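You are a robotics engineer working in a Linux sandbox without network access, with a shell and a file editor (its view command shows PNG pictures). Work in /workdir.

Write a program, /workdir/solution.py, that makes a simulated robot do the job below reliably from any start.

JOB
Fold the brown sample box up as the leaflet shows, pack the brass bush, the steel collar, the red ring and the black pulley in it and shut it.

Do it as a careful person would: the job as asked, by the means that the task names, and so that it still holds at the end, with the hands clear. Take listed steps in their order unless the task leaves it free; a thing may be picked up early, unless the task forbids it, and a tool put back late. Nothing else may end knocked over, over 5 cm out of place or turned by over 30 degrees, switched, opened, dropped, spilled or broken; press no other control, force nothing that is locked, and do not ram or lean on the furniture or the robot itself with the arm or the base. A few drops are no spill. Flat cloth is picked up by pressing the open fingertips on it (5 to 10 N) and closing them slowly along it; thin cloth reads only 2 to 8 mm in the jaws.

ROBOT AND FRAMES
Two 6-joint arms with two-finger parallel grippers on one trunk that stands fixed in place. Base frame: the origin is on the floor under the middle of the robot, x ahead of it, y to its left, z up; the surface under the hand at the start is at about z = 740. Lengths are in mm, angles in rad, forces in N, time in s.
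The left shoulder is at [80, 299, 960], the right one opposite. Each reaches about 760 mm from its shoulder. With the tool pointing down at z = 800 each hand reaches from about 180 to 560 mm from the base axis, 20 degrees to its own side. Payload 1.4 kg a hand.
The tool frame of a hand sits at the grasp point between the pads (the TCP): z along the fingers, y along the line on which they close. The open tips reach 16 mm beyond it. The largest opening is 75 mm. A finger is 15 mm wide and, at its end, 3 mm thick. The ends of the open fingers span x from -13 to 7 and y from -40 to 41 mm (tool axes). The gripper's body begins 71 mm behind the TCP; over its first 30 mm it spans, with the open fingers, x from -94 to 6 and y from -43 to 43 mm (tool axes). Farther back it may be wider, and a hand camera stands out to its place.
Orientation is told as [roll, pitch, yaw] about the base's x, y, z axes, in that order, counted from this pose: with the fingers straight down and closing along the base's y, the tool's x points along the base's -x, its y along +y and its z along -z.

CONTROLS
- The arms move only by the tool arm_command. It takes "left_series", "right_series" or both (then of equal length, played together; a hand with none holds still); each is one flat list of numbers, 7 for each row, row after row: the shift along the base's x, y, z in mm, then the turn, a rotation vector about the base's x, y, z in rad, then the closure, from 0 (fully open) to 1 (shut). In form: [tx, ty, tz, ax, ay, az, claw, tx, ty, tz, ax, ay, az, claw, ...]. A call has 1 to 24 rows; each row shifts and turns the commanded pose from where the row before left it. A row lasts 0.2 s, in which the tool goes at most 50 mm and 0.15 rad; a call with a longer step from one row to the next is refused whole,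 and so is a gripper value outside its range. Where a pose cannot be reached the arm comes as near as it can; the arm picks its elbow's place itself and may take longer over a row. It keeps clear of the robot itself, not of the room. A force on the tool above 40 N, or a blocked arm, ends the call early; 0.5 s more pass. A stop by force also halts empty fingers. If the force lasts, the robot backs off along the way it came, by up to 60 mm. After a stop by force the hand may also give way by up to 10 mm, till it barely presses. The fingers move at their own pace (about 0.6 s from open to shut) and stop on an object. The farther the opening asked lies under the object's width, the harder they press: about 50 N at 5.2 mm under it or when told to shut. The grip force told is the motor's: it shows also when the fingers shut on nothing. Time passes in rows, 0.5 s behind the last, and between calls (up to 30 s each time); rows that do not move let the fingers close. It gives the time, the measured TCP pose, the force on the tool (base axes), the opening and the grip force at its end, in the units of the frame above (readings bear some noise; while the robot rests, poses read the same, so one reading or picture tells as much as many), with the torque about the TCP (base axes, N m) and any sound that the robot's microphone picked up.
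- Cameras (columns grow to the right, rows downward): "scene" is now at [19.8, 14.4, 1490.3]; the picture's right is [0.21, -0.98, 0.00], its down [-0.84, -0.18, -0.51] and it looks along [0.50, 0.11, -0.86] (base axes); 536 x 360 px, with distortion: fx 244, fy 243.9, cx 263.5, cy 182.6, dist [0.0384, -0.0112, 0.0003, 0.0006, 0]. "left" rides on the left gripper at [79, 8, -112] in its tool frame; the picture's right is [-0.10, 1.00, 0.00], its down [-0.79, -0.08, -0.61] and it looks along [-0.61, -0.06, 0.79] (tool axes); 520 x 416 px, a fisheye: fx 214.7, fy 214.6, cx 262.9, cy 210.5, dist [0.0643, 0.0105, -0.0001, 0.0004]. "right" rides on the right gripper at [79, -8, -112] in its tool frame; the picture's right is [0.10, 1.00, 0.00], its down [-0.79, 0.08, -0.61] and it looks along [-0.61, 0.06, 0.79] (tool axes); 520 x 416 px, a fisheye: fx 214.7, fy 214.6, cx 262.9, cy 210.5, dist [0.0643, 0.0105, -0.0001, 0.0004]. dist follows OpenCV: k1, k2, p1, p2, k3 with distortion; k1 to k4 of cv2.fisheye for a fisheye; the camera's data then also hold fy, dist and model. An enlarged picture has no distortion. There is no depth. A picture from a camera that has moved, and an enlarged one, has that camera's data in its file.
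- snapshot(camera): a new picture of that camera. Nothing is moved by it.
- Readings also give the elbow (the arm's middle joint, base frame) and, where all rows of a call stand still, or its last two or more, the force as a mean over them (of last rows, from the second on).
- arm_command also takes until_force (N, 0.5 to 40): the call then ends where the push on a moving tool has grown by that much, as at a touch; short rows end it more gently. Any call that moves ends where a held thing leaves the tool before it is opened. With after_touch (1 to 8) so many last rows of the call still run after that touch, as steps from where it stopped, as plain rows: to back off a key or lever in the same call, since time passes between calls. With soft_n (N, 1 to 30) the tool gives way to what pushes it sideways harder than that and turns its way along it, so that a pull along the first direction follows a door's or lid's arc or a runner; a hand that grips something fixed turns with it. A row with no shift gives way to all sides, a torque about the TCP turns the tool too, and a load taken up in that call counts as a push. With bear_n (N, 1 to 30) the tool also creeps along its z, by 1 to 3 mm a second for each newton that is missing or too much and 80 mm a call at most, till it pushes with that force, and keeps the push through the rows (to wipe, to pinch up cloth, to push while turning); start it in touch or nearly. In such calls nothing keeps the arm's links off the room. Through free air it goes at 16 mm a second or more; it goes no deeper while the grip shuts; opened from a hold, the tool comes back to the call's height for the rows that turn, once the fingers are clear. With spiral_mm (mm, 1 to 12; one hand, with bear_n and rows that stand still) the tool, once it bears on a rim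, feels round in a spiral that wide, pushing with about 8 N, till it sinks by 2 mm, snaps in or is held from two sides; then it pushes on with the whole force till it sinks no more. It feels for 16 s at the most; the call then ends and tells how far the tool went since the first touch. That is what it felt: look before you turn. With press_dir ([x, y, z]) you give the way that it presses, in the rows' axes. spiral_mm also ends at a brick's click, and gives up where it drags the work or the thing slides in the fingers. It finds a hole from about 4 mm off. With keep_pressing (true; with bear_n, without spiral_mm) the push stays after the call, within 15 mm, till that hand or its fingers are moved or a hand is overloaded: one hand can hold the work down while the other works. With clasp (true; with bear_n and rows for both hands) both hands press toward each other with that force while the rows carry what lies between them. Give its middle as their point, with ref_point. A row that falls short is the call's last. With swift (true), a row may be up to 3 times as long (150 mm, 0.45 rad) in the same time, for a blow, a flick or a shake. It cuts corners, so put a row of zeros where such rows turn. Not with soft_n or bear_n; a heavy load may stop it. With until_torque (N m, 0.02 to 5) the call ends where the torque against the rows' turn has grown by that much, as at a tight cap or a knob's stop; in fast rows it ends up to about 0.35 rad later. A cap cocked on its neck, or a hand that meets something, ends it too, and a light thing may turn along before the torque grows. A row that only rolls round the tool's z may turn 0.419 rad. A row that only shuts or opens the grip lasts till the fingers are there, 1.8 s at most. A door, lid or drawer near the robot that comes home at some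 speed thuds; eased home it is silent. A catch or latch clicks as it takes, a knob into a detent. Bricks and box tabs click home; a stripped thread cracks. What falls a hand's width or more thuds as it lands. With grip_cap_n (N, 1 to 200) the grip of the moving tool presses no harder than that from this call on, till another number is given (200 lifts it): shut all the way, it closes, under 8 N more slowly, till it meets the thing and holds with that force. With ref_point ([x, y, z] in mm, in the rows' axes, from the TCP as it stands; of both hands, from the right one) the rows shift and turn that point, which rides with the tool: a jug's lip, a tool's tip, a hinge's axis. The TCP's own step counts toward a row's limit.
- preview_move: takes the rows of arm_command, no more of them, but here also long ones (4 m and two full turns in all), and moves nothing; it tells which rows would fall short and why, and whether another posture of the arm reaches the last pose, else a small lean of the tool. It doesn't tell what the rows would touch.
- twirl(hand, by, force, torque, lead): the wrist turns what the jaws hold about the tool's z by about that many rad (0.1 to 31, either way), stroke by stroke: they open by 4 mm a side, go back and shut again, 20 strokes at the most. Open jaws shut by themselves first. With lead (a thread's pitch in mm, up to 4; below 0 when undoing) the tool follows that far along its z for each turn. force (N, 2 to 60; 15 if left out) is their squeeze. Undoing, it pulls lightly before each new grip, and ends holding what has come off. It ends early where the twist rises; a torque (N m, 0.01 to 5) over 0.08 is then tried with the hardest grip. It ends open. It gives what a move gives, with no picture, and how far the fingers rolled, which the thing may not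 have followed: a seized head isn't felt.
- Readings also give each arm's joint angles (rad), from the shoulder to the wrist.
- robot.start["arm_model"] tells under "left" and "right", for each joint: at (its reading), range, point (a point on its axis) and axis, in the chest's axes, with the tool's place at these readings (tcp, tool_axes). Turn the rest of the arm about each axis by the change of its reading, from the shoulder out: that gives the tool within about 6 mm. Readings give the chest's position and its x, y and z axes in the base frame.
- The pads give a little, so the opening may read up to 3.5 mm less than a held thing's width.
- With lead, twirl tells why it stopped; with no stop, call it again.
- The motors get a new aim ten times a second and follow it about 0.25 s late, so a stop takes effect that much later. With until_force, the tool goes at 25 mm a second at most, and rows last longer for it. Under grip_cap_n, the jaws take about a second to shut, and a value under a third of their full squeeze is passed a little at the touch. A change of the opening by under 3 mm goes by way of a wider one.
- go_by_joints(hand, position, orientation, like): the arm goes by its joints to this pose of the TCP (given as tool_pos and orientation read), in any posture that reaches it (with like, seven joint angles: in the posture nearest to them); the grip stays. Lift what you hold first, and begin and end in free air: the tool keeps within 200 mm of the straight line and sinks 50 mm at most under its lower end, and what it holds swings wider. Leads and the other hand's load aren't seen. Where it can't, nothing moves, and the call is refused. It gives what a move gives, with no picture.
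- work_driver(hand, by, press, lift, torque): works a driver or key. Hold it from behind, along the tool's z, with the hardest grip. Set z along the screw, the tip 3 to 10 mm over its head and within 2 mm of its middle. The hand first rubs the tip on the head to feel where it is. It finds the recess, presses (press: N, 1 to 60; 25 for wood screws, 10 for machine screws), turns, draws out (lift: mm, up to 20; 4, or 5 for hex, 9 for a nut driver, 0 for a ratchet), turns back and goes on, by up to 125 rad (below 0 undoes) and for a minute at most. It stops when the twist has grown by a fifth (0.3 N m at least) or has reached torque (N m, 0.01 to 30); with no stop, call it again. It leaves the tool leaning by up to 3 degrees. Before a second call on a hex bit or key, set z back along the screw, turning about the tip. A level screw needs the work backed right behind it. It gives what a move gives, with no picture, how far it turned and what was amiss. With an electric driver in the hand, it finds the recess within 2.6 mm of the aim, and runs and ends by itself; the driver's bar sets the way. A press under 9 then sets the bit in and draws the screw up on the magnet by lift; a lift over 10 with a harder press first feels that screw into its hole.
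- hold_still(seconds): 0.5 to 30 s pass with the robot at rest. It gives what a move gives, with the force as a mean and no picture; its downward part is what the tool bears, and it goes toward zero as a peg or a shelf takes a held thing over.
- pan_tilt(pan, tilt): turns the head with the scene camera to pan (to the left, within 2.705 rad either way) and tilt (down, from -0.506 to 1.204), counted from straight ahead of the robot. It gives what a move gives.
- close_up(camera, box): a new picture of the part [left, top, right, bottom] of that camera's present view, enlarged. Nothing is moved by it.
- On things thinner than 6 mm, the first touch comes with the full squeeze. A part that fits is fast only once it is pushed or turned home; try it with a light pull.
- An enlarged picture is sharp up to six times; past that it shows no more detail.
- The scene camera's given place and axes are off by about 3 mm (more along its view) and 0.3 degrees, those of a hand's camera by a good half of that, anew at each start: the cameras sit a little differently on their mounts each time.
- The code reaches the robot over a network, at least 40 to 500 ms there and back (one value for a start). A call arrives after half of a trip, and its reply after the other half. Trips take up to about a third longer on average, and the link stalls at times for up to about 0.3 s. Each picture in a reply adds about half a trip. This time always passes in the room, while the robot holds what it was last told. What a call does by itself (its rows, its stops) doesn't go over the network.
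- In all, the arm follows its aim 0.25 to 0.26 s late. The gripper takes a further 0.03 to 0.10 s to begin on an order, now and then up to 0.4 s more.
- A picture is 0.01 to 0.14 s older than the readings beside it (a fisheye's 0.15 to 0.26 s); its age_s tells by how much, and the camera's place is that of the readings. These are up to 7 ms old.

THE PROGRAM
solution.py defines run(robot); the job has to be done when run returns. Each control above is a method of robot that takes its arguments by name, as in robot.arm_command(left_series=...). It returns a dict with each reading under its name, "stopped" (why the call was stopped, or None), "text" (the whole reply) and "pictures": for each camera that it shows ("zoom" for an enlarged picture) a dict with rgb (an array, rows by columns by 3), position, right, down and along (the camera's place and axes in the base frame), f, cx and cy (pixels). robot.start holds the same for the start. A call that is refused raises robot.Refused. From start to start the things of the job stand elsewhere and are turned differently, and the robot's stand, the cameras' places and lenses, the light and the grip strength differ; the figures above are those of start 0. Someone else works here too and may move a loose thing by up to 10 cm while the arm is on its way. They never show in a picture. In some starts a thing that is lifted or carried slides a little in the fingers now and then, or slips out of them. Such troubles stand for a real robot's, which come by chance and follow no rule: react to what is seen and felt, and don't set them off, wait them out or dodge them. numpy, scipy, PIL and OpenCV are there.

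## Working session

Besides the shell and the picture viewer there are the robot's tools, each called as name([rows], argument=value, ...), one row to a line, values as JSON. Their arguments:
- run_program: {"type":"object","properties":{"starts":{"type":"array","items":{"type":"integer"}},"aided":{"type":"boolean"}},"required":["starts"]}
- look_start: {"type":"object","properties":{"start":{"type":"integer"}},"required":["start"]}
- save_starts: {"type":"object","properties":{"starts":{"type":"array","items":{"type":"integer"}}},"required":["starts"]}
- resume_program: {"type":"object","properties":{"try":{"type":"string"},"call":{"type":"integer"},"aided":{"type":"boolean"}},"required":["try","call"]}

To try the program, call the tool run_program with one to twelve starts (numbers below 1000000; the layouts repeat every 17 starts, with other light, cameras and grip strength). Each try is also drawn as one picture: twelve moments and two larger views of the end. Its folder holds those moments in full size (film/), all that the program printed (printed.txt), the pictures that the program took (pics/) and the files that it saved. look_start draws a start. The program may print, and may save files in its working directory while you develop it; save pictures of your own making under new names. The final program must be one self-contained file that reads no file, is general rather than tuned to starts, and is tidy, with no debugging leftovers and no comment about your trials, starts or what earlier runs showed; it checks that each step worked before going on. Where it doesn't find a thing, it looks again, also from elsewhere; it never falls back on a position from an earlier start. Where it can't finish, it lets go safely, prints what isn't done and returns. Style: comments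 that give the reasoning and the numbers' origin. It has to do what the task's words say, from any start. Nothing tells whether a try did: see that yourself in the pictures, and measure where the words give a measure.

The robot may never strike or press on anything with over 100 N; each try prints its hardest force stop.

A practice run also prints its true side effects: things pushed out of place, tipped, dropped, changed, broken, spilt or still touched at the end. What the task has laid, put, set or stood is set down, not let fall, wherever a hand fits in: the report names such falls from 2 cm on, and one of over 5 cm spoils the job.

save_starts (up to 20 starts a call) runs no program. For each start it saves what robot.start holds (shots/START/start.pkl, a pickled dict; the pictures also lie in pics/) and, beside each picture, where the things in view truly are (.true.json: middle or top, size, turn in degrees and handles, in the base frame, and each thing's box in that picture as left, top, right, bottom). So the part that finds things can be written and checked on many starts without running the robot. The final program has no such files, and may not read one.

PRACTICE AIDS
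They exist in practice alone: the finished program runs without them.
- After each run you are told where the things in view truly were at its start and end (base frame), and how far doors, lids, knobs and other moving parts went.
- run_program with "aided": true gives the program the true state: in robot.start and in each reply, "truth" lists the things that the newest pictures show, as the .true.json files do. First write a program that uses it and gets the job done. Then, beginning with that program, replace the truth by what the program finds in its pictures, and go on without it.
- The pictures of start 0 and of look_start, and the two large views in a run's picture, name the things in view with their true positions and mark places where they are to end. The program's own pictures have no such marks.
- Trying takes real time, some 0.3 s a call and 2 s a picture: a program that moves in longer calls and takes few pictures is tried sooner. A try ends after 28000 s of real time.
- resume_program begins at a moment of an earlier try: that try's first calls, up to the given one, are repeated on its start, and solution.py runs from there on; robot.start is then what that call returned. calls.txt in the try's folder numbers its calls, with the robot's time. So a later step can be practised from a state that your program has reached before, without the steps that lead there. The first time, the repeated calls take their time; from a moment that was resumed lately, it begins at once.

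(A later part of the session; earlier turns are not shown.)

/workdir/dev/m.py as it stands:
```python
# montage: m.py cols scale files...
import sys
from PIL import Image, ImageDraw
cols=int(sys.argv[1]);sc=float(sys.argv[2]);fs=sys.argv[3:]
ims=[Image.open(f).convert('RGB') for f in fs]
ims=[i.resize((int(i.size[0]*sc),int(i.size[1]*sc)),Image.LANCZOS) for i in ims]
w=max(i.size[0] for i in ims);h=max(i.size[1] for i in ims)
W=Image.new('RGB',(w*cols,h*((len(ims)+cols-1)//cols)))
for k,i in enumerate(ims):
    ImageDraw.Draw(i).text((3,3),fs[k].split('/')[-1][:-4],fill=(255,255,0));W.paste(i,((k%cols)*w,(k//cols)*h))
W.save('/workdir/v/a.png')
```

```bash
cd /workdir; python3 dev/m.py 3 1 runs/089_start124/ov065.png runs/089_start124/ov069.png runs/089_start130/ov053.png runs/089_start130/ov063.png runs/089_start124/ov050.png runs/089_start130/ov031.png; for s in 120 128 134; do echo == $s; awk '{print substr($0,1,170)}' runs/089_start$s/log.txt | grep -v '^  look' | grep -v '^  !! [0-9]* [a-z]* [a-z]* [a-z]* [01]\.' | sed -n '5,32p'; done
```

```text
== 120
    3 part black pulley left [600.9 416.4   0. ] err [-14.1  -6.6] true z (9.0, 0)
    5 part brass bush left [465.6 333.   -0. ] err [-0.4 -2. ] true z (10.0, 0)
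    9 ground -0.5 brass bush w65.9 g0 F [-1.7  0.4  3.6] M [-0.8  0.1 -0.3] 
    9 part brass bush left [465.9 333.4  -0. ] err [-0.1 -1.6] true z (10.0, 0)
    9 part brass bush left [464.9 333.2  -0. ] err [-1.1 -1.8] true z (10.0, 0)
    14 gripped [-0.4  1.1  5.3] brass bush w26.6 g57 F [-1.3 -0.4  0.8] M [ 0.2 -0.3 -0.3] 
    18 set 2.1 brass bush w26.6 g57 F [-1.3 -0.8  6.4] M [ 0.4 -0.3 -0.1] 
    22 part brass bush left [374.5 415.2  -0. ] err [ 0.5 -1.8] true z (10.0, 0)
    24 part black pulley left [612.  418.4   0. ] err [-3.  -4.6] true z (9.0, 0)
    28 ground 1.2 black pulley w72.3 g0 F [-2.9 -0.2  4.3] M [-1.4 -0.3 -0.6] 
    28 part black pulley left [608.9 418.4  -0. ] err [-6.1 -4.6] true z (9.0, 0)
    28 part black pulley left [598.8 416.2   0. ] err [-16.2  -6.8] true z (9.0, 0)
    33 gripped [ 4.2 -1.1 -0.3] black pulley w0.0 g41 F [-0.5 -0.9  2.6] M [-0.1  0.6  0.1] 
  !! 33 the black pulley is not between the fingers
    35 part black pulley scene [626.2 414.5   0. ] err [-3.8 -7.5] true z (9.0, 0)
    37 part black pulley left [626. 420.   0.] err [-4. -2.] true z (9.0, 0)
    41 ground 0.4 black pulley w71.7 g0 F [-1.3 -0.4  4.9] M [-0.5 -0.3 -0.9] 
    41 part black pulley left [616.7 419.5   0. ] err [-13.3  -2.5] true z (9.0, 0)
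    41 part black pulley left [611.9 417.3   0. ] err [-18.1  -4.7] true z (9.0, 0)
    46 gripped [ 3.8  0.2 -0.3] black pulley w39.8 g57 F [-0.7 -0.2  0.8] M [ 0.1 -0.2 -0.2] 
  !! 46 the black pulley is not between the fingers
    51 part black pulley scene [629.1 414.3   0. ] err [-1.9 -6.7] true z (9.0, 0)
    53 part black pulley left [624.7 417.5   0. ] err [-6.3 -3.5] true z (9.0, 0)
    57 ground -0.6 black pulley w71.7 g0 F [-3.3 -1.4  6.8] M [ 0.4 -0.3  0.4] 
    57 part black pulley left [616.4 416.6   0. ] err [-14.6  -4.4] true z (9.0, 0)
    57 part black pulley left [613.5 415.7  -0. ] err [-17.5  -5.3] true z (9.0, 0)
    62 gripped [ 5.2  0.8 -0. ] black pulley w0.0 g38 F [-1.5  0.2  1.9] M [ 0.1  0.4 -0.1] 
  !! 62 the black pulley is not between the fingers
== 128
    3 part brass bush left [504.  405.4  -0. ] err [6.  0.4] true z (10.0, 0)
    6 part red ring right [ 361.8 -312.7   -0. ] err [-1.2 -7.7] true z (9.0, 0)
    10 ground -3.9 red ring w70.0 g0 F [-1.1  0.1  3. ] M [-1.1  0.3 -0.2] 
    10 part red ring right [ 356.5 -312.2   -0. ] err [-6.5 -7.2] true z (9.0, 0)
    10 part red ring right [ 361.5 -312.2   -0. ] err [-1.5 -7.2] true z (9.0, 0)
    15 gripped [ 0.6 -0.5  1.5] red ring w44.4 g58 F [0.  0.6 2.3] M [-0.6  0.1  0.3] 
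    19 set 1.1 red ring w44.4 g58 F [-0.8  0.9  5.3] M [-0.7 -1.1 -0.1] 
    23 part red ring right [ 380.7 -347.2   -0. ] err [-0.3 -9.2] true z (9.0, 0)
    25 part black pulley left [587.8 349.4   0. ] err [12.8  0.4] true z (9.0, 0)
    29 ground 10.1 black pulley w72.1 g0 F [-2.9  0.2  6.3] M [-1.2  1.8 -0.3] 
    29 part black pulley left [584.1 353.4   0. ] err [9.1 4.4] true z (9.0, 0)
    29 part black pulley left [578.  358.8   0. ] err [3.  9.8] true z (9.0, 0)
    34 gripped [ 2.8 -1.7  0.8] black pulley w46.5 g59 F [-0.6  0.   1.6] M [-0.4 -0.2  0.1] 
    38 set -1.1 black pulley w46.5 g58 F [-0.4 -0.4  3.6] M [ 0.3  1.1 -0.1] 
    42 part black pulley left [388.3 423.4  -0. ] err [3.3 0.4] true z (9.0, 0)
    44 part steel collar right [ 603.4 -286.6    0. ] err [-2.6 -9.6] true z (8.0, 0)
    48 ground -2.3 steel collar w63.3 g0 F [-4.7  0.6  6.3] M [-1.8  0.7 -1. ] 
    48 part steel collar right [ 590.5 -290.2    0. ] err [-15.5 -13.2] true z (8.0, 0)
    48 part steel collar right [ 593.2 -289.9    0. ] err [-12.8 -12.9] true z (8.0, 0)
    53 gripped [ 4.1 -1.1 -0.8] steel collar w0.0 g44 F [-1.   0.6  1.1] M [-0.3 -0.2  0. ] 
  !! 53 the steel collar is not between the fingers
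    55 part steel collar scene [ 626.8 -278.3   -0. ] err [7.8 0.7] true z (8.0, 0)
    57 part steel collar right [ 617.  -288.8    0. ] err [-2.  -9.8] true z (8.0, 0)
    61 ground -2.1 steel collar w64.0 g0 F [-2.4  1.3  5.6] M [-2.   0.2 -0.9] 
    61 part steel collar right [ 603.9 -292.7    0. ] err [-15.1 -13.7] true z (8.0, 0)
    61 part steel collar right [ 605.5 -292.7   -0. ] err [-13.5 -13.7] true z (8.0, 0)
    66 gripped [ 3.4 -0.1 -0.4] steel collar w0.0 g45 F [-0.9 -0.1  1.1] M [ 0.1 -0.4  0. ] 
  !! 66 the steel collar is not between the fingers
== 134
    3 part brass bush left [691.3 448.2   0. ] err [10.3  1.2] true z (10.0, 0)
    3 part black pulley left [588.5 472.4   0. ] err [-3.5 -7.6] true z (9.0, 0)
    6 part red ring right [ 453.8 -235.4   -0. ] err [-4.2 -6.4] true z (9.0, 0)
    10 ground -1.7 red ring w69.9 g0 F [0.1 0.8 4.7] M [-1.8  0.  -0.1] 
    10 part red ring right [ 448.7 -236.9   -0. ] err [-9.3 -7.9] true z (9.0, 0)
    10 part red ring right [ 449.2 -236.9   -0. ] err [-8.8 -7.9] true z (9.0, 0)
    15 gripped [ 1.4 -0.6  0.8] red ring w44.6 g60 F [-0.3  0.   1.7] M [ 0.1 -0.2  0.1] 
    19 set 0.5 red ring w44.6 g61 F [-1.  -0.3  5.7] M [-1.3 -0.8  0. ] 
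    23 part red ring right [ 390.1 -345.8   -0. ] err [-5.9 -6.8] true z (9.0, 0)
    25 part black pulley left [597.8 479.7  -0. ] err [ 5.8 -0.3] true z (9.0, 0)
    29 ground 6.5 black pulley w72.0 g0 F [-3.6 -1.8  4.5] M [1.7 0.5 0.4] 
    29 part black pulley left [598.5 479.6   0. ] err [ 6.5 -0.4] true z (9.0, 0)
    29 part black pulley left [587.3 476.9   0. ] err [-4.7 -3.1] true z (9.0, 0)
    34 gripped [2.2 0.3 0.7] black pulley w46.5 g60 F [-0.2 -0.1  0.8] M [0.1 0.5 0. ] 
    38 set -0.7 black pulley w46.5 g60 F [-1.6 -0.4  5.7] M [ 0.7 -1.4  0.3] 
    42 part black pulley left [394.1 422.6  -0. ] err [ 0.1 -2.4] true z (9.0, 0)
    44 part steel collar right [ 637.8 -312.9    0. ] err [ -5.2 -10.9] true z (8.0, 0)
    48 ground -0.2 steel collar w63.7 g0 F [-1.6  0.8  5.2] M [-1.8  0.7 -0.9] 
    48 part steel collar right [ 621.  -316.2    0. ] err [-22.  -14.2] true z (8.0, 0)
    48 part steel collar right [ 615.6 -317.2    0. ] err [-27.4 -15.2] true z (8.0, 0)
    53 gripped [ 3.7 -0.6 -0.2] steel collar w0.0 g46 F [-1.   0.4  1.4] M [-0.1  0.  -0.2] 
  !! 53 the steel collar is not between the fingers
    55 part steel collar scene [ 648.6 -307.9    0. ] err [ 3.6 -3.9] true z (8.0, 0)
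    57 part steel collar right [ 639.5 -317.2    0. ] err [ -5.5 -13.2] true z (8.0, 0)
    61 ground -0.7 steel collar w63.7 g0 F [-2.6  1.9  7.7] M [-2.2  0.7 -0.9] 
    61 part steel collar right [ 621.4 -319.     0. ] err [-23.6 -15. ] true z (8.0, 0)
    61 part steel collar right [ 618.1 -319.2    0. ] err [-26.9 -15.2] true z (8.0, 0)
    66 gripped [3.7 0.1 0.3] steel collar w0.0 g41 F [-1.3 -0.3  0.1] M [-0.2  0.1 -0.3] 
```

View /workdir/v/a.png

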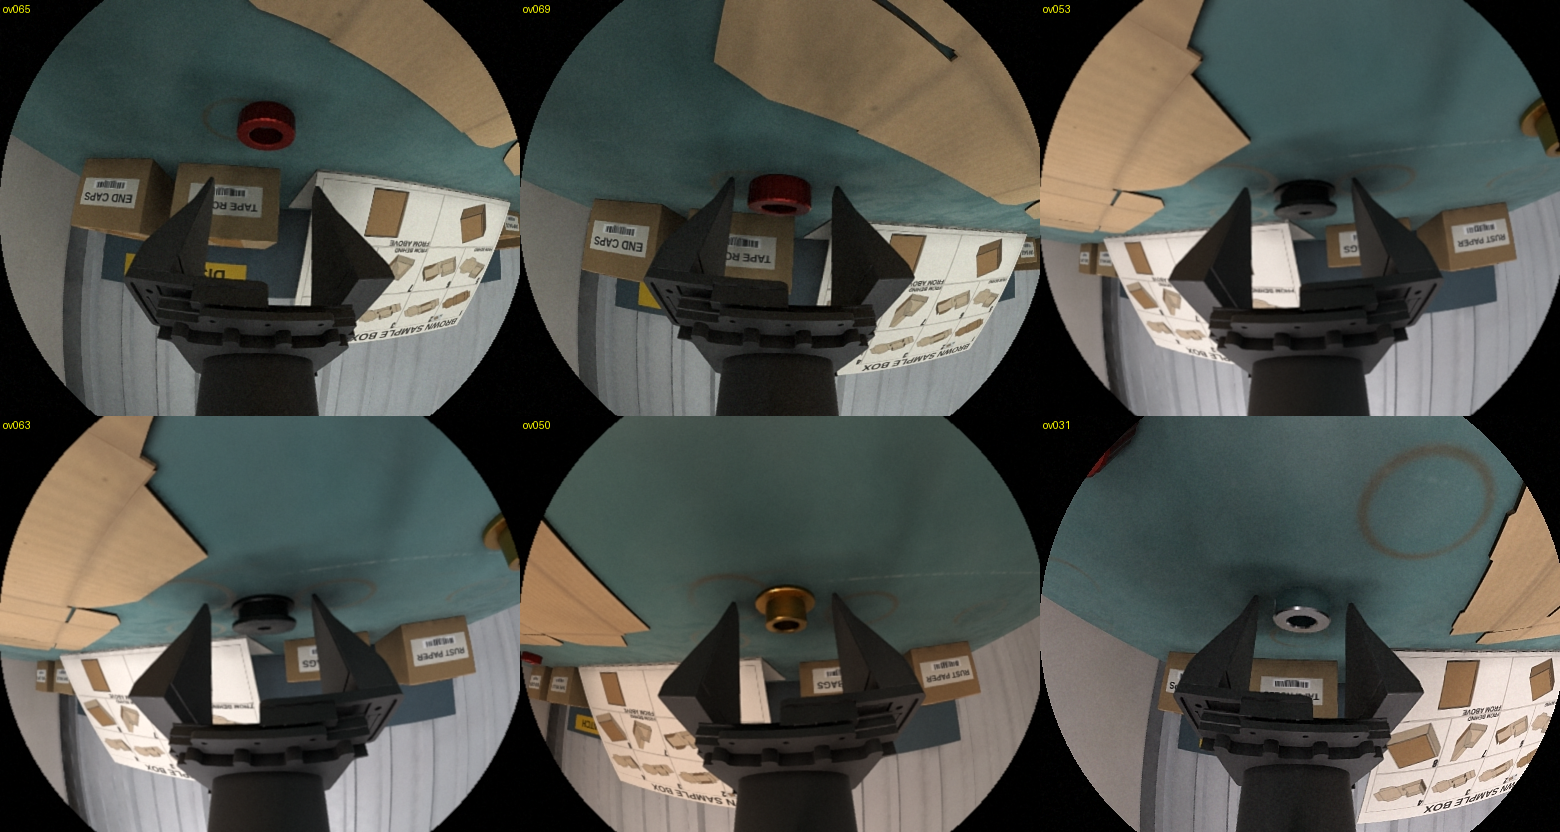

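```bash
cd /workdir; awk '{print substr($0,1,230)}' runs/089_start129/log.txt | sed -n '/== wings/,$p' | head -60; echo ......; tail -12 runs/089_start129/log.txt | cut -c1-260
```

```text
  !! 356 == wings
  look right 0.97 162 d0 #358 t637 box 390,128,179 (true 396,129,180 z2 tilt0) fr=88(90) to=80(80) in=100(99) s+=90(89) fe+=90(90) be+=78(76) s-=90(90) fe-=90(90) be-=78(77)
    364 shut wing+ w57.4 g10 F [-0.9 -0.3 16.4] M [-0.8 -2.9  0. ] 
    366 held wing+ w9.6 g0 F [ 2.7  1.6 15.1] M [-1.2 -0.6 -0.1] w+=8.7
  look right 1.00 173 d0 #370 t656 box 387,127,179 (true 395,127,179 z2 tilt0) fr=88(90) to=80(80) in=100(99) s+=90(89) fe+=90(90) be+=77(76) w+=10(9) s-=90(90) fe-=90(90) be-=79(77)
  look right 0.95 133 d0 #372 t659 box 388,127,179 (true 395,127,179 z2 tilt0) fr=88(90) to=80(80) in=100(99) s+=90(89) fe+=90(90) be+=77(76) w+=9(9) s-=91(90) fe-=90(90) be-=78(77)
    377 shut wing+ w36.6 g12 F [-0.8 -0.3 14.4] M [-0.8 -2.3  0.2] w+=8.6
    379 held wing+ w31.9 g8 F [-1.5 -0.2  9.2] M [ 0.  -1.   0.9] w+=54.1
    383 shut wing+ w34.4 g10 F [-2.5  0.  14.4] M [-0.3 -2.5  0.1] w+=26.1
    385 held wing+ w31.3 g8 F [-3.2 -0.9  9.9] M [ 0.7 -0.5  0.7] w+=79.6
  look right 0.92 158 d133 #389 t693 box 389,127,178 (true 397,127,179 z2 tilt0) fr=88(90) to=80(80) in=100(99) s+=90(89) fe+=90(90) be+=77(76) w+=45(43) s-=91(90) fe-=90(90) be-=77(77)
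  look right 0.96 194 d0 #391 t696 box 390,126,178 (true 397,127,179 z2 tilt0) fr=88(90) to=80(80) in=100(99) s+=89(89) fe+=90(90) be+=77(76) w+=45(43) s-=91(90) fe-=90(90) be-=76(77)
   > 394 stopped in row 6 (right hand): the held thing left the tool; the commanded pose is now the measured one
    396 caught wing+ w4.3 g6 F [ 0.4 -0.4  0.5] M [ 0.4 -1.  -0.3] w+=81.5
    397 pinched wing+ w4.3 g7 F [ 0.3 -0.3  0.6] M [ 0.3 -1.4  0. ] w+=81.5
   > 399 stopped in row 11 (right hand): the held thing left the tool; the commanded pose is now the measured one
  !! 400 TROUBLE stopped in row 11 (right hand): the held thing left the tool; the commanded pose is now the measured one @ wings:217 stand_up:187 overfold:275 move:141
   > 406 right hand out of reach, approached as far as the arm can: row 2 (row 2: joint 4 at its end (1 is at the shoulder); short by 13.0 mm and 0.0 rad)
  look scene 0.98 248 d0 #411 t730 box 438,148,181 (true 443,150,181 z2 tilt0) fr=88(90) to=80(80) in=100(99) s+=89(89) fe+=90(90) be+=77(76) w+=45(80) s-=91(89) fe-=90(90) be-=76(77)
  look left 0.89 140 d133 #411 t730 box 439,148,181 (true 443,150,181 z2 tilt0) fr=88(90) to=79(80) in=100(99) s+=89(89) fe+=90(90) be+=77(76) w+=45(80) s-=91(89) fe-=90(90) be-=77(77)
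  look right 0.97 240 d1 #411 t730 box 439,143,181 (true 443,150,181 z2 tilt0) fr=88(90) to=80(80) in=100(99) s+=89(89) fe+=90(90) be+=76(76) w+=62(80) s-=92(89) fe-=90(90) be-=75(77)
  !! 411 == wings
  look scene 0.98 266 d0 #413 t736 box 438,146,181 (true 443,150,181 z2 tilt0) fr=87(90) to=79(80) in=100(99) s+=88(89) fe+=89(90) be+=77(76) w+=63(80) s-=91(89) fe-=90(90) be-=75(77)
  !! 413 brass bush scene 0.85
    413 part brass bush scene [316.8 432.5  -0. ] err [-4.2 -1.5] true z (10.0, 0)
  !! 413 steel collar scene 0.75
  !! 413 red ring scene 1.00
    413 part red ring scene [ 304.4 -369.7   -0. ] err [-7.6 -0.7] true z (9.0, 0)
  !! 413 black pulley scene 0.69
  look left 0.93 185 d133 #414 t736 box 439,146,181 (true 443,150,181 z2 tilt0) fr=88(90) to=78(80) in=100(99) s+=88(89) fe+=90(90) be+=77(76) w+=63(80) s-=92(89) fe-=90(90) be-=76(77)
  !! 414 brass bush left 1.00
    414 part brass bush left [317.8 432.3   0. ] err [-3.2 -1.7] true z (10.0, 0)
  !! 414 steel collar left 0.64
  !! 414 black pulley left 1.00
    414 part black pulley left [401.9 452.2   0. ] err [-10.1  -7.8] true z (9.0, 0)
  look right 0.97 220 d0 #415 t736 box 439,146,181 (true 443,150,181 z2 tilt0) fr=88(90) to=76(80) in=101(99) s+=89(89) fe+=90(90) be+=77(76) w+=63(80) s-=92(89) fe-=90(90) be-=76(77)
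  !! 415 steel collar right 0.97
    415 part steel collar right [ 383.4 -341.2   -0. ] err [-8.6 -5.2] true z (8.0, 0)
  look left 0.95 193 d1 #419 t744 box 439,146,181 (true 443,150,181 z2 tilt0) fr=88(90) to=72(80) in=101(99) s+=89(89) fe+=93(90) be+=78(76) w+=81(80) s-=88(89) fe-=90(90) be-=77(77)
  look right 0.96 177 d0 #420 t744 box 438,146,180 (true 443,150,181 z2 tilt0) fr=88(90) to=74(80) in=112(99) s+=89(89) fe+=95(90) be+=78(76) w+=81(80) s-=89(89) fe-=90(90) be-=77(77)
  look left 0.98 173 d0 #424 t752 box 392,133,180 (true 399,138,181 z1 tilt0) fr=89(90) to=75(80) in=112(99) s+=89(89) fe+=98(90) be+=77(76) w+=81(80) s-=89(89) fe-=90(90) be-=77(77)
  look scene 0.99 260 d0 #427 t758 box 393,135,181 (true 398,138,181 z1 tilt0) fr=88(90) to=75(80) in=112(99) s+=89(89) fe+=98(90) be+=77(76) w+=81(80) s-=89(89) fe-=90(90) be-=77(77)
  look right 0.99 144 d0 #429 t763 box 393,135,180 (true 398,138,181 z1 tilt0) fr=89(90) to=77(80) in=112(99) s+=89(89) fe+=98(90) be+=77(76) w+=81(80) s-=90(89) fe-=90(90) be-=77(77)
    432 caught wing+ w3.1 g1 F [-0.6  0.2 -0.2] M [ 0.2 -0.4  0. ] w+=89.4
    433 pinched wing+ w1.9 g59 F [-0.5 -0.1  1.5] M [-1.1  0.  -0.5] w+=90.5
    436 over wing+ w1.9 g59 F [-0.5  0.   3.7] M [ 0.1 -0.4  0.7] w+=138.3
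  look right 0.98 154 d0 #440 t783 box 385,131,179 (true 390,133,180 z2 tilt0) fr=89(90) to=77(80) in=113(99) s+=89(89) fe+=98(90) be+=77(76) w+=83(82) s-=90(89) fe-=90(90) be-=77(77)
  look right 1.00 146 d0 #442 t787 box 385,129,179 (true 390,133,180 z2 tilt0) fr=89(90) to=78(80) in=113(99) s+=89(89) fe+=98(90) be+=77(76) w+=83(82) s-=90(89) fe-=90(90) be-=76(77)
    448 shut wing- w59.5 g8 F [ 2.3  0.7 18.5] M [-1.2  5.3 -0.5] 
    450 held wing- w57.4 g11 F [ 1.   0.  21.5] M [0.1 7.  0.2] w-=25.8
  look right 1.00 121 d0 #454 t811 box 386,127,179 (true 390,134,180 z2 tilt0) fr=89(90) to=78(80) in=113(99) s+=89(89) fe+=98(90) be+=77(76) w+=83(82) s-=90(89) fe-=90(90) be-=76(77) w-=12(9)
  look right 1.00 162 d0 #456 t813 box 386,127,179 (true 390,134,180 z2 tilt0) fr=89(90) to=78(80) in=113(99) s+=89(89) fe+=98(90) be+=77(76) w+=83(82) s-=90(89) fe-=90(90) be-=76(77) w-=11(9)
    461 shut wing- w37.5 g12 F [ 2.2  1.4 11.8] M [-0.9  3.6 -0.2] w-=11.2
    463 held wing- w34.7 g12 F [-4.8 -2.2 18.8] M [ 0.8  4.1 -0.8] w-=60.3
    467 shut wing- w33.5 g6 F [ 2.5 -0.2 11.3] M [-0.4  2.1  0.1] w-=27.9
    469 held wing- w32.5 g10 F [-4.5 -2.1 17.1] M [0.7 2.7 0.4] w-=78.0
  look right 1.00 164 d0 #473 t851 box 387,127,181 (true 391,134,183 z1 tilt0) fr=89(90) to=78(80) in=113(99) s+=89(89) fe+=98(90) be+=78(76) w+=83(82) s-=90(89) fe-=90(90) be-=76(77) w-=43(41)
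  look right 1.00 158 d0 #475 t854 box 387,127,182 (true 391,134,183 z1 tilt0) fr=89(90) to=78(80) in=113(99) s+=89(89) fe+=98(90) be+=78(76) w+=83(82) s-=90(89) fe-=90(90) be-=76(77) w-=42(41)
    478 caught wing- w5.6 g13 F [ 1.1 -0.2  2.3] M [-0.2  0.8 -0.2] w-=54.2
    479 pinched wing- w5.6 g13 F [1.  1.  1.4] M [ 0.2  0.7 -0.4] w-=54.2
......
  File "/workdir/dev/shut.py", line 217, in wings
    self.stand_up(self.rear, name, along)
  File "/workdir/dev/shut.py", line 187, in stand_up
    (self.roll if self.bend(name) < 38 else self.overfold)(hand, name, along)
  File "/workdir/dev/steps.py", line 275, in overfold
    rig.move({hand: [at(a, 1) for a in np.linspace(90, top, 4)]}, step=15, spin=0.1)
  File "/workdir/dev/rig.py", line 141, in move
    raise Trouble(reply['stopped'] or 'a pose was out of reach')
rig.Trouble: a pose was out of reach


END #1823 t2264 box 388,132,180 (true 393,134,181 z2 tilt0) fr=89(90) to=74(81) in=122(98) fl=76(127) s+=89(89) fe+=98(90) be+=75(74) w+=81(80) s-=90(89) fe-=88(90) be-=76(75) w-=80(79)
```

```bash
cd /workdir; awk '{print substr($0,1,250)}' runs/089_start133/log.txt | sed -n '/== shut/,$p' | head -70
```

```text
  !! 734 == shut
  look right 1.00 245 d0 #736 t1325 box 389,9,181 (true 401,-1,179 z1 tilt0) fr=90(90) to=75(80) in=112(99) ba=24(25) fl=75(77) s+=89(89) fe+=95(90) be+=81(81) w+=81(79) s-=90(89) fe-=85(90) be-=81(81) w-=81(79)
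  look left 1.00 111 d0 #738 t1329 box 388,7,181 (true 401,-1,179 z1 tilt0) fr=90(90) to=74(80) in=113(99) ba=24(26) fl=75(77) s+=89(89) fe+=95(90) be+=82(81) w+=82(79) s-=90(89) fe-=85(90) be-=81(81) w-=81(79)
    741 pinched front w8.7 g60 F [0.2 0.8 1.3] M [-0.3 -0.4 -0.1] fe+=89.7 in=100.6 to=79.8 fr=89.6 s+=88.7 s-=88.7
    744 upright lid w0.0 g46 F [-2.4 -0.9 -0.1] M [0.2 0.1 0.1] w+=79.2 li=7.6 ba=90.6 fl=76.6 s+=88.6 w-=78.8 s-=88.6
    745 twisted lid w0.0 g46 F [ 1.  -1.2  0.1] M [ 0.   0.5 -0.2] w+=79.2 li=21.9 ba=90.6 fl=76.5 s+=88.6 w-=78.8 s-=88.6
    746 open lid w74.9 g0 F [ 1.1 -0.6  0.5] M [-0.4 -0.3 -0.5] w+=79.2 be+=90.0 li=23.6 ba=90.6 fl=76.4 s+=88.7 s-=88.7
  look right 0.93 151 d49 #747 t1348 box 385,9,180 (true 401,0,179 z1 tilt0) fr=90(90) to=74(80) in=113(101) ba=90(91) li=24(24) fl=76(76) s+=88(89) fe+=95(90) be+=89(90) w+=81(79) s-=90(89) fe-=85(90) be-=90(81) w-=81(79)
    748 astride lid w55.5 g1 F [-1.  -1.4 -0.4] M [ 0.3 -0.6  0. ] w+=87.2 be+=90.0 li=26.9 ba=90.6 fl=76.4 s+=88.7 s-=88.7
    750 stop lid w55.5 g0 F [-0.2 -0.8  1. ] M [ 0.  -0.2  0.1] w+=86.3 be+=90.0 li=33.0 ba=90.6 fl=76.4 s+=88.7 s-=88.7
  look left 0.98 107 d0 #753 t1359 box 386,8,180 (true 401,0,179 z1 tilt0) fr=88(90) to=73(79) in=115(100) ba=90(90) li=35(33) fl=73(76) s+=88(89) fe+=95(90) be+=89(90) w+=108(86) s-=91(89) fe-=87(90) be-=90(90) w-=80(79)
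    756 far wing 6.2 lid w55.5 g0 F [-1.3 -1.6  1.6] M [ 0.2 -0.2 -0.1] w+=86.0 be+=90.0 li=33.0 ba=90.6 fl=76.4 s+=88.7 w-=101.6 be-=90.0 s-=88.7
    757 far wing 3.5 lid w55.1 g0 F [-2.1 -2.   2.4] M [ 0.1 -0.7 -0.6] w+=85.8 be+=90.0 li=34.3 ba=90.5 fl=76.4 s+=88.7 w-=104.7 be-=90.0 s-=88.7
    758 far wing 1.2 lid w55.5 g0 F [-2.8 -0.5  0.9] M [ 0.2  0.1 -0.4] w+=85.8 be+=90.0 li=34.8 ba=90.5 fl=76.4 s+=88.7 w-=109.4 be-=90.0 s-=88.7
    759 wings in 58 lid w55.5 g0 F [-3.3 -5.2  4.8] M [ 0.7 -1.4 -0.7] w+=88.1 be+=90.0 li=54.6 ba=90.3 fl=71.2 s+=88.7 w-=111.4 s-=88.7
  look left 0.99 173 d0 #761 t1373 box 389,17,177 (true 406,7,176 z1 tilt0) fr=89(90) to=69(79) in=118(100) ba=90(90) li=56(55) fl=73(71) s+=88(89) fe+=96(90) be+=88(90) w+=89(86) s-=91(89) fe-=86(90) be-=90(90) w-=89(86)
    763 pushed [0.6 2.2 1.3] lid w0.0 g46 F [0.5 1.3 0.8] M [0.  0.1 0. ] w+=86.3 be+=90.0 li=54.9 ba=90.5 fl=90.2 s+=88.7 w-=86.3
    764 down [1.5 2.8 0.4] lid w0.0 g46 F [-0.2  1.7 -1. ] M [ 0.1 -0.3  0. ] w+=86.9 be+=90.0 li=70.1 ba=90.4 fl=94.4 s+=88.7 w-=86.9 s-=88.7
    765 down [1.7 4.6 5.1] lid w0.0 g46 F [-1.5  2.6  1.7] M [ 0.3 -0.1  0.1] w+=87.0 be+=89.6 li=73.2 ba=90.4 fl=93.6 s+=88.7 w-=87.0 s-=88.7
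    766 down [ 1.5  7.4 13.8] lid w0.0 g46 F [0.3 0.8 1.4] M [ 0.1  0.3 -0.2] w+=87.0 be+=89.6 li=73.2 ba=90.4 fl=93.5 s+=88.7 w-=87.0 s-=88.7
  look left 1.00 124 d0 #768 t1386 box 389,19,177 (true 406,7,176 z1 tilt0) fr=89(90) to=70(79) in=117(100) ba=89(90) li=75(73) fl=92(93) s+=90(89) fe+=96(90) be+=88(90) w+=90(87) s-=91(89) fe-=86(90) be-=90(90) w-=89(87)
    770 pressed 75 lid w74.9 g0 F [-4.4 -2.8 18.3] M [ 0.3 -6.5 -1. ] w+=87.0 be+=89.6 li=73.3 ba=90.0 fl=92.4 s+=88.7 w-=87.0
  look left 0.97 181 d0 #772 t1395 box 389,20,177 (true 407,7,176 z1 tilt0) fr=89(90) to=69(79) in=118(100) ba=88(87) li=62(63) fl=81(77) s+=90(89) fe+=95(90) be+=88(89) w+=90(86) s-=91(89) fe-=86(90) be-=90(90) w-=89(86)
  !! 772 TROUBLE the flap does not go in @ shut:244 tuck_flap:146
  look scene 0.89 192 d133 #783 t1411 box 393,13,177 (true 406,5,176 z1 tilt0) fr=87(90) to=70(79) in=122(100) ba=98(26) li=76(31) fl=81(62) s+=90(89) fe+=95(90) be+=88(81) w+=90(80) s-=91(89) fe-=86(90) be-=82(90) w-=89(79)
  look left 0.78 140 d133 #783 t1411 box 393,13,177 (true 406,5,176 z1 tilt0) fr=87(90) to=70(79) in=122(100) ba=98(26) li=76(31) fl=81(62) s+=90(89) fe+=95(90) be+=88(81) w+=90(80) s-=91(89) fe-=86(90) be-=82(90) w-=89(79)
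  look right 0.85 142 d133 #783 t1411 box 396,-8,178 (true 406,5,176 z1 tilt0) fr=86(90) to=70(79) in=122(100) ba=109(26) li=64(31) fl=77(62) s+=84(89) fe+=95(90) be+=78(81) w+=90(80) s-=94(89) fe-=86(90) be-=85(90) w-=93(79)
  look scene 1.00 315 d0 #783 t1411 box 392,14,177 (true 406,5,176 z1 tilt0) fr=89(90) to=68(79) in=119(100) ba=34(26) li=21(31) fl=74(62) s+=90(89) fe+=96(90) be+=90(81) w+=90(80) s-=90(89) fe-=85(90) be-=89(90) w-=88(79)
  look left 1.00 199 d0 #783 t1411 box 392,15,177 (true 406,5,176 z1 tilt0) fr=89(90) to=69(79) in=119(100) ba=33(26) li=22(31) fl=72(62) s+=90(89) fe+=96(90) be+=89(81) w+=90(80) s-=90(89) fe-=85(90) be-=88(90) w-=86(79)
  look right 1.00 117 d0 #783 t1411 box 393,14,177 (true 406,5,176 z1 tilt0) fr=89(90) to=69(79) in=119(100) ba=32(26) li=22(31) fl=72(62) s+=90(89) fe+=96(90) be+=89(81) w+=89(80) s-=90(89) fe-=85(90) be-=88(90) w-=86(79)
  look scene 1.00 315 d0 #783 t1411 box 393,14,177 (true 406,5,176 z1 tilt0) fr=88(90) to=67(79) in=121(100) ba=33(26) li=22(31) fl=74(62) s+=90(89) fe+=96(90) be+=90(81) w+=90(80) s-=90(89) fe-=86(90) be-=89(90) w-=88(79)
  look left 1.00 200 d0 #783 t1411 box 393,14,177 (true 406,5,176 z1 tilt0) fr=89(90) to=67(79) in=120(100) ba=33(26) li=23(31) fl=72(62) s+=90(89) fe+=96(90) be+=89(81) w+=90(80) s-=90(89) fe-=85(90) be-=88(90) w-=86(79)
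  look right 1.00 119 d0 #783 t1411 box 393,14,177 (true 406,5,176 z1 tilt0) fr=89(90) to=68(79) in=120(100) ba=31(26) li=23(31) fl=71(62) s+=90(89) fe+=96(90) be+=89(81) w+=89(80) s-=90(89) fe-=85(90) be-=88(90) w-=86(79)
  look scene 0.79 216 d133 #783 t1411 box 389,20,177 (true 406,5,176 z1 tilt0) fr=89(90) to=69(79) in=118(100) ba=88(26) li=60(31) fl=80(62) s+=90(89) fe+=95(90) be+=88(81) w+=90(80) s-=91(89) fe-=86(90) be-=90(90) w-=89(79)
  look left 0.94 127 d1 #783 t1411 box 390,16,177 (true 406,5,176 z1 tilt0) fr=89(90) to=70(79) in=117(100) ba=86(26) li=64(31) fl=80(62) s+=85(89) fe+=97(90) be+=88(81) w+=90(80) s-=91(89) fe-=86(90) be-=90(90) w-=89(79)
  look right 0.84 148 d133 #783 t1411 box 391,-28,177 (true 406,5,176 z1 tilt0) fr=90(90) to=70(79) in=117(100) ba=119(26) li=58(31) fl=78(62) s+=87(89) fe+=97(90) be+=81(81) w+=90(80) s-=96(89) fe-=86(90) be-=86(90) w-=90(79)
  look scene 0.77 217 d133 #783 t1411 box 389,20,177 (true 406,5,176 z1 tilt0) fr=89(90) to=69(79) in=118(100) ba=90(26) li=90(31) fl=89(62) s+=90(89) fe+=95(90) be+=88(81) w+=90(80) s-=91(89) fe-=86(90) be-=90(90) w-=89(79)
  look left 0.78 188 d133 #783 t1411 box 389,20,177 (true 406,5,176 z1 tilt0) fr=89(90) to=69(79) in=118(100) ba=90(26) li=90(31) fl=89(62) s+=90(89) fe+=95(90) be+=88(81) w+=90(80) s-=91(89) fe-=86(90) be-=90(90) w-=89(79)
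  look right 0.85 133 d133 #783 t1411 box 394,-28,178 (true 406,5,176 z1 tilt0) fr=78(90) to=39(79) in=137(100) ba=90(26) li=91(31) fl=89(62) s+=89(89) fe+=95(90) be+=86(81) w+=90(80) s-=97(89) fe-=86(90) be-=88(90) w-=89(79)
  !! 783 == shut
  look right 1.00 220 d0 #785 t1423 box 393,14,177 (true 406,5,176 z1 tilt0) fr=89(90) to=69(79) in=119(100) ba=30(26) li=25(31) fl=70(62) s+=90(89) fe+=96(90) be+=89(81) w+=88(80) s-=90(89) fe-=85(90) be-=86(81) w-=85(79)
  look left 0.98 100 d0 #787 t1427 box 392,12,177 (true 406,5,176 z1 tilt0) fr=90(90) to=68(79) in=120(100) ba=29(26) li=26(31) fl=69(62) s+=90(89) fe+=94(90) be+=88(81) w+=88(80) s-=90(89) fe-=86(90) be-=85(81) w-=83(79)
    790 pinched front w8.7 g60 F [0.  0.3 0.6] M [-0.8  0.3 -0.9] fe+=89.8 in=101.2 to=79.2 fr=89.7 s+=88.6 s-=88.7
    793 upright lid w0.0 g46 F [-0.7 -7.   4.2] M [-0.2  0.8  0. ] w+=79.3 li=55.8 ba=67.4 fl=62.0 s+=88.6 w-=78.7 s-=88.6
    794 twisted lid w0.0 g46 F [ 1.6 -0.2 -0.4] M [-0.3  0.1  0. ] w+=79.0 li=52.9 ba=65.8 fl=62.2 s+=88.7 w-=78.4 s-=88.7
    795 open lid w74.9 g0 F [ 0.3 -1.7  0.3] M [-0.4  0.3 -0.1] w+=79.0 be+=87.6 li=54.2 ba=67.4 fl=62.5 s+=88.7 s-=88.7
  look right 0.88 98 d133 #796 t1446 box 391,15,177 (true 407,8,176 z1 tilt0) fr=90(90) to=68(79) in=120(101) ba=69(67) li=52(54) fl=69(62) s+=85(89) fe+=94(90) be+=91(88) w+=81(79) s-=90(89) fe-=86(90) be-=90(81) w-=83(78)
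    797 astride lid w54.7 g1 F [-4.3 -3.5  2.1] M [ 0.  -0.4  0. ] w+=78.9 be+=87.7 li=54.7 ba=68.4 fl=62.5 s+=88.7 s-=88.7
    799 stop lid w54.7 g2 F [-3.2 -5.7  5.6] M [ 0.4 -0.1 -0.2] w+=78.7 be+=87.7 li=54.7 ba=68.9 fl=62.5 s+=88.6 s-=88.7
  look left 0.96 60 d1 #802 t1457 box 399,21,177 (true 413,13,175 z1 tilt0) fr=89(90) to=58(79) in=119(100) ba=72(70) li=52(54) fl=45(62) s+=85(89) fe+=94(90) be+=91(88) w+=108(79) s-=91(89) fe-=87(90) be-=90(88) w-=80(78)
    805 far wing 10.5 lid w54.7 g1 F [-0.6 -0.8  2. ] M [-0.1  0.1 -0.3] w+=78.8 be+=87.8 li=53.8 ba=71.0 fl=62.5 s+=88.6 w-=77.5 be-=87.9 s-=88.7
    806 far wing -0.7 lid w54.7 g1 F [-1.9 -1.4  1.3] M [-0.1 -0.2  0. ] w+=78.4 be+=87.9 li=53.8 ba=70.4 fl=62.5 s+=88.6 w-=77.1 be-=87.9 s-=88.6
    807 wings in 49 lid w55.5 g5 F [-5.  -4.6  9.8] M [ 1. -2. -2.] w+=78.2 be+=87.9 li=54.0 ba=71.5 fl=64.7 s+=88.5 w-=76.4 be-=88.0 s-=88.6
  look left 0.99 126 d49 #809 t1470 box 433,64,166 (true 450,52,165 z1 tilt0) fr=89(90) to=52(79) in=126(100) ba=72(70) li=53(54) fl=61(66) s+=89(88) fe+=95(90) be+=90(88) w+=89(78) s-=92(89) fe-=86(90) be-=88(88) w-=89(76)
    811 pushed [ 2.7  6.2 -3.3] lid w0.0 g46 F [ 5.5  1.  -1. ] M [ 0.1 -0.1  0.1] w+=77.6 be+=87.8 li=53.9 ba=68.3 fl=66.0 s+=88.6 w-=75.6
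    813 down [1.2 9.5 3.9] lid w0.0 g46 F [ 2.5  0.2 -1.1] M [ 0.1 -0.1  0. ] w+=75.2 be+=88.1 li=53.4 ba=73.3 fl=67.2 s+=88.5
   > 814 the right forearm leant on something, up to 9 N
    814 down [-0.9  6.2  6.6] lid w0.0 g46 F [ 2.6  0.2 -0.4] M [ 0.3  0.2 -0.1] w+=74.9 be+=88.2 li=53.1 ba=74.1 fl=69.7 s+=88.5
   > 815 the right forearm leant on something, up to 13 N
    815 down [-3.5 -4.5 11. ] lid w0.0 g46 F [-1.1  0.8  0. ] M [0.2 0.3 0. ] w+=73.9 be+=88.3 li=53.1 ba=75.3 fl=69.7 s+=88.4
   > 816 the left forearm leant on something, up to 9 N
  look left 0.93 143 d133 #817 t1488 box 490,124,148 (true 506,107,146 z1 tilt0) fr=89(90) to=43(79) in=124(100) ba=79(77) li=52(52) fl=91(70) s+=88(88) fe+=96(90) be+=90(88) w+=88(74) s-=121(89) fe-=95(90) be-=88(88) w-=88(76)
  !! 817 TROUBLE the right hand does not reach [484. 169. 804.] @ shut:244 tuck_flap:138 astride:42 aim:95
   > 820 left hand out of reach, approached as far as the arm can: row 4 (row 4: joint 4 at its end (1 is at the shoulder); short by 12.0 mm and 0.017 rad)
  look scene 0.81 46 d133 #828 t1507 box 498,97,159 (true 513,86,159 z1 tilt0) fr=89(90) to=41(79) in=126(100) ba=80(48) li=52(42) fl=90(70) s+=88(88) fe+=96(90) be+=90(86) w+=88(74) s-=121(89) fe-=95(90) be-=62(87) w-=88(72)
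  look left 0.70 68 d133 #828 t1507 box 498,97,159 (true 513,86,159 z1 tilt0) fr=89(90) to=41(79) in=126(100) ba=80(48) li=52(42) fl=90(70) s+=88(88) fe+=96(90) be+=90(86) w+=88(74) s-=121(89) fe-=95(90) be-=62(87) w-=88(72)
  look right 0.52 67 d133 #828 t1507 box 498,97,159 (true 513,86,159 z1 tilt0) fr=89(90) to=41(79) in=126(100) ba=80(48) li=52(42) fl=90(70) s+=88(88) fe+=96(90) be+=90(86) w+=88(74) s-=121(89) fe-=95(90) be-=62(87) w-=88(72)
  look scene 0.85 239 d133 #828 t1507 box 499,99,160 (true 513,86,159 z1 tilt0) fr=91(90) to=42(79) in=122(100) ba=47(48) li=32(42) fl=77(70) s+=89(88) fe+=95(90) be+=93(86) w+=88(74) s-=121(89) fe-=95(90) be-=88(87) w-=88(72)
  look left 0.86 137 d133 #828 t1507 box 496,99,160 (true 513,86,159 z1 tilt0) fr=91(90) to=41(79) in=122(100) ba=49(48) li=41(42) fl=43(70) s+=89(88) fe+=95(90) be+=87(86) w+=70(74) s-=96(89) fe-=95(90) be-=84(87) w-=88(72)
  look right 1.00 120 d0 #828 t1507 box 500,101,160 (true 513,86,159 z1 tilt0) fr=91(90) to=41(79) in=122(100) ba=49(48) li=41(42) fl=44(70) s+=89(88) fe+=95(90) be+=87(86) w+=71(74) s-=94(89) fe-=95(90) be-=84(87) w-=88(72)
```

```bash
cd /workdir; grep -H -E ' (pushed|down|pressed) ' runs/08[3-9]_start*/log.txt | sed -E 's/runs\///; s/\/log.txt: */ /; s/ (w[+-]|be[+-]|s[+-]|ba)=[-0-9.]+//g; s/ M \[[^]]*\]//' | cut -c1-130; python3 dev/m.py 3 1 runs/089_start133/ov761.png runs/089_start133/ov768.png runs/089_start133/ov753.png
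```

```text
083_start102 574 pushed [0.1 1.6 3.1] lid w0.0 g38 F [-2.2  2.4  0.7] li=60.7 fl=102.3
083_start102 575 down [0.4 2.8 3.9] lid w0.0 g39 F [0.9 2.4 1. ] li=67.6 fl=106.8
083_start102 576 down [0.7 2.4 2.3] lid w0.0 g38 F [-1.9  0.9  1. ] li=72.1 fl=107.1
083_start102 577 down [0.8 2.9 1.9] lid w0.0 g39 F [-0.1  2.3 -1.5] li=77.3 fl=106.6
083_start102 581 pressed 90 lid w74.8 g1 F [-0.4 -1.3  9.2] li=92.2 fl=88.2
083_start103 600 pushed [0.5 0.2 2.1] lid w0.0 g43 F [ 0.4  2.6 -0.2] li=59.0 fl=104.2
083_start103 601 down [0.  3.7 1.3] lid w0.0 g43 F [ 0.2  1.5 -1.5] li=68.4 fl=114.3
083_start103 602 down [0.5 3.6 0.4] lid w0.0 g43 F [ 0.7  1.9 -0.7] li=72.6 fl=114.1
083_start103 603 down [ 1.2  3.8 -1.1] lid w0.0 g43 F [ 0.3  1.  -1. ] li=78.5 fl=110.5
083_start103 607 pressed 93 lid w75.0 g0 F [-0.3 -1.5  9.7] li=92.2 fl=88.2
083_start104 602 pushed [-0.3  2.8  1.5] lid w0.0 g38 F [0.4 1.2 1.2] fl=104.6 li=57.4
083_start104 603 down [-0.4  4.5  2.6] lid w0.0 g38 F [ 0.   1.7 -0.9] fl=110.5 li=66.9
083_start104 604 down [-0.1  4.6  1. ] lid w0.0 g39 F [-0.4  2.9 -0.4] fl=110.9 li=72.0
083_start104 605 down [-0.1  4.5 -0.2] lid w0.0 g38 F [-0.2  1.4 -0.8] fl=105.7 li=77.8
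083_start104 609 pressed 93 lid w75.0 g0 F [ 1.2 -0.4  8.6] fl=88.2 li=92.2
083_start106 603 pushed [-0.2  1.6  2.6] lid w0.0 g40 F [-1.1  3.   1.3] li=58.2 fl=102.8
083_start106 604 down [0.2 4.4 1.2] lid w0.0 g41 F [0.3 2.5 0.1] li=69.4 fl=110.2
083_start106 605 down [0.2 3.9 0.9] lid w0.0 g40 F [-0.3  1.7  1.2] li=72.5 fl=111.4
083_start106 606 down [ 0.5  5.2 -0.4] lid w0.0 g40 F [-0.7  0.8 -0.6] li=77.6 fl=111.1
083_start106 610 pressed 93 lid w74.9 g0 F [ 0.1 -0.3  7.6] li=92.2 fl=88.2
083_start107 !! 319 TROUBLE the inner wall does not go down over the ears @ front:157 roll_in:377
083_start107 674 pushed [0.4 3.1 1.7] lid w0.0 g40 F [-1.  -3.2  2.1] fl=107.5 li=56.7
083_start107 675 down [ 0.5  4.  -0.8] lid w0.0 g39 F [-0.5 -1.7 -0.8] fl=112.4 li=68.1
083_start107 676 down [-0.   4.5 -0.9] lid w0.0 g40 F [-0.4 -1.1 -0.8] fl=112.2 li=72.7
083_start107 677 down [-0.7  4.9 -1.2] lid w0.0 g40 F [-1.2 -1.7 -1.5] fl=109.3 li=78.8
083_start107 681 pressed 92 lid w74.9 g1 F [0.3 0.8 7.3] fl=88.2 li=92.2
085_start108 619 pushed [-0.3  2.1  2.5] lid w0.0 g41 F [0.6 2.3 1.1] li=59.6 fl=101.5
085_start108 620 down [-0.4  5.3  2.6] lid w0.0 g41 F [0.3 4.  0.8] li=67.4 fl=109.8
085_start108 621 down [-0.2  4.8  2.3] lid w0.0 g40 F [-0.2  1.7 -0.1] li=71.1 fl=110.1
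085_start108 622 down [-0.4  4.8  0.6] lid w0.0 g41 F [ 0.4  1.3 -0.5] li=76.9 fl=108.1
085_start108 626 pressed 92 lid w75.0 g2 F [-0.3 -0.5  8.8] li=92.2 fl=88.2
085_start109 617 pushed [2.2 0.1 1.2] lid w0.0 g40 F [ 1.6  1.2 -0.4] li=59.1 fl=100.7
085_start109 618 down [1.9 2.5 2.1] lid w0.0 g40 F [ 0.7  1.4 -0.8] li=67.4 fl=107.1
085_start109 619 down [ 2.2  1.8 -0.6] lid w0.0 g40 F [-1.5  0.9 -0.5] li=73.6 fl=105.6
085_start109 620 down [ 2.4  2.5 -0.2] lid w0.0 g40 F [-0.3  1.3 -0.4] li=79.0 fl=101.4
085_start109 624 pressed 93 lid w74.9 g0 F [-0.9 -0.8  9.3] li=92.2 fl=88.2
085_start110 606 pushed [0.9 3.2 1.8] lid w0.0 g45 F [1.  1.1 0.3] li=58.0 fl=94.9
085_start110 607 down [1.3 4.5 1.1] lid w0.0 g45 F [-0.2  1.2 -0.6] li=67.4 fl=102.7
085_start110 608 down [1.8 4.1 1.1] lid w0.0 g45 F [ 0.1  2.  -0.1] li=73.1 fl=100.3
085_start110 609 down [1.9 4.5 0.2] lid w0.0 g46 F [ 0.3  0.7 -0.7] li=79.2 fl=96.8
085_start110 613 pressed 91 lid w74.9 g0 F [0.9 0.  9.8] li=92.2 fl=88.2
085_start112 !! 401 TROUBLE the inner wall does not go down over the ears @ front:190 roll_in:379
085_start113 605 pushed [1.1 1.6 0.5] lid w0.0 g36 F [ 2.6 -0.7  1.8] li=41.9 fl=105.9
085_start113 606 down [-1.9 11.6  4.4] lid w0.0 g37 F [-0.2  0.2  0.3] li=42.3 fl=79.4
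085_start113 607 down [ 3.6  3.7 -0.9] lid w0.0 g37 F [ 0.8 -2.6 -1.6] li=42.3 fl=99.0
085_start113 608 down [3.5 5.9 0.9] lid w0.0 g37 F [ 1.6 -2.2 -1.3] li=42.4 fl=105.5
089_start125 684 pushed [0.3 1.1 3.7] lid w0.0 g40 F [-0.6  1.6  1.2] li=57.3 fl=111.4
089_start125 685 down [-0.7  2.6  1. ] lid w0.0 g40 F [-0.1  1.5 -1.4] li=72.2 fl=114.4
089_start125 686 down [-0.7  2.3 -0.2] lid w0.0 g40 F [ 0.6  1.9 -1.5] li=75.2 fl=114.7
089_start125 687 down [-1.3  2.1  2. ] lid w0.0 g40 F [-0.8  2.3 -0.5] li=83.1 fl=103.5
089_start125 691 pressed 92 lid w75.0 g0 F [-0.6 -1.3  7.2] li=92.1 fl=88.2
089_start131 755 pushed [0.2 1.2 1.3] lid w0.0 g39 F [-2.1  2.1  0.4] li=59.4 fl=103.0
089_start131 756 down [0.1 3.8 1. ] lid w0.0 g39 F [ 0.4  1.5 -0.1] li=68.4 fl=110.7
089_start131 757 down [ 0.2  4.1 -1.7] lid w0.0 g40 F [ 0.3  1.7 -1.9] li=73.2 fl=112.2
089_start131 758 down [ 0.2  4.6 -0.7] lid w0.0 g39 F [ 0.   1.  -1.4] li=77.4 fl=110.7
089_start131 762 pressed 91 lid w74.9 g1 F [ 0.6 -2.   8.7] li=92.2 fl=88.2
089_start132 651 pushed [-1.4  2.2  1.6] lid w0.0 g41 F [ 1.6  2.8 -0.4] li=51.4 fl=98.0
089_start132 652 down [-0.7  2.9 -0.7] lid w0.0 g41 F [-0.2  2.6 -0.5] li=69.8 fl=105.8
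089_start132 653 down [-0.1  2.5 -0.4] lid w0.0 g41 F [ 1.5  2.8 -0.9] li=75.1 fl=101.8
089_start132 654 down [ 0.5  3.2 -1. ] lid w0.0 g40 F [ 0.   1.5 -1.9] li=80.9 fl=96.4
089_start132 658 pressed 91 lid w75.0 g0 F [ 0.4 -0.8  5.9] li=92.2 fl=88.2
089_start133 763 pushed [0.6 2.2 1.3] lid w0.0 g46 F [0.5 1.3 0.8] li=54.9 fl=90.2
089_start133 764 down [1.5 2.8 0.4] lid w0.0 g46 F [-0.2  1.7 -1. ] li=70.1 fl=94.4
089_start133 765 down [1.7 4.6 5.1] lid w0.0 g46 F [-1.5  2.6  1.7] li=73.2 fl=93.6
089_start133 766 down [ 1.5  7.4 13.8] lid w0.0 g46 F [0.3 0.8 1.4] li=73.2 fl=93.5
089_start133 770 pressed 75 lid w74.9 g0 F [-4.4 -2.8 18.3] li=73.3 fl=92.4
089_start133 811 pushed [ 2.7  6.2 -3.3] lid w0.0 g46 F [ 5.5  1.  -1. ] li=53.9 fl=66.0
089_start133 813 down [1.2 9.5 3.9] lid w0.0 g46 F [ 2.5  0.2 -1.1] li=53.4 fl=67.2
089_start133 814 down [-0.9  6.2  6.6] lid w0.0 g46 F [ 2.6  0.2 -0.4] li=53.1 fl=69.7
089_start133 815 down [-3.5 -4.5 11. ] lid w0.0 g46 F [-1.1  0.8  0. ] li=53.1 fl=69.7
089_start135 606 pushed [0.4 1.9 1. ] lid w0.0 g40 F [0.4 2.4 1.9] li=56.8 fl=105.5
089_start135 607 down [ 0.5  2.8 -0.5] lid w0.0 g40 F [ 2.3  1.7 -2. ] li=69.1 fl=111.5
089_start135 608 down [ 0.7  2.5 -1.1] lid w0.0 g40 F [-0.1  1.1 -1.9] li=74.4 fl=111.0
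089_start135 609 down [ 1.1  2.8 -2.1] lid w0.0 g40 F [-0.1  2.5 -2.1] li=80.7 fl=105.6
089_start135 613 pressed 91 lid w74.9 g0 F [-1.2 -0.8  9.7] li=92.1 fl=88.2
089_start139 650 pushed [-0.   1.2  1.2] lid w0.0 g44 F [-0.1  2.2  1.2] li=57.6 fl=102.6
089_start139 651 down [-0.5  2.  -0.2] lid w0.0 g44 F [-0.1  2.5 -0.9] li=70.0 fl=110.8
089_start139 652 down [ 0.3  1.9 -1.6] lid w0.0 g44 F [ 0.3  1.8 -0.9] li=75.6 fl=109.9
089_start139 653 down [ 0.6  2.9 -1.9] lid w0.0 g44 F [ 0.6  1.2 -1.3] li=80.9 fl=107.6
089_start139 657 pressed 91 lid w75.0 g0 F [-0.2  0.5 10.1] li=92.2 fl=88.2
```

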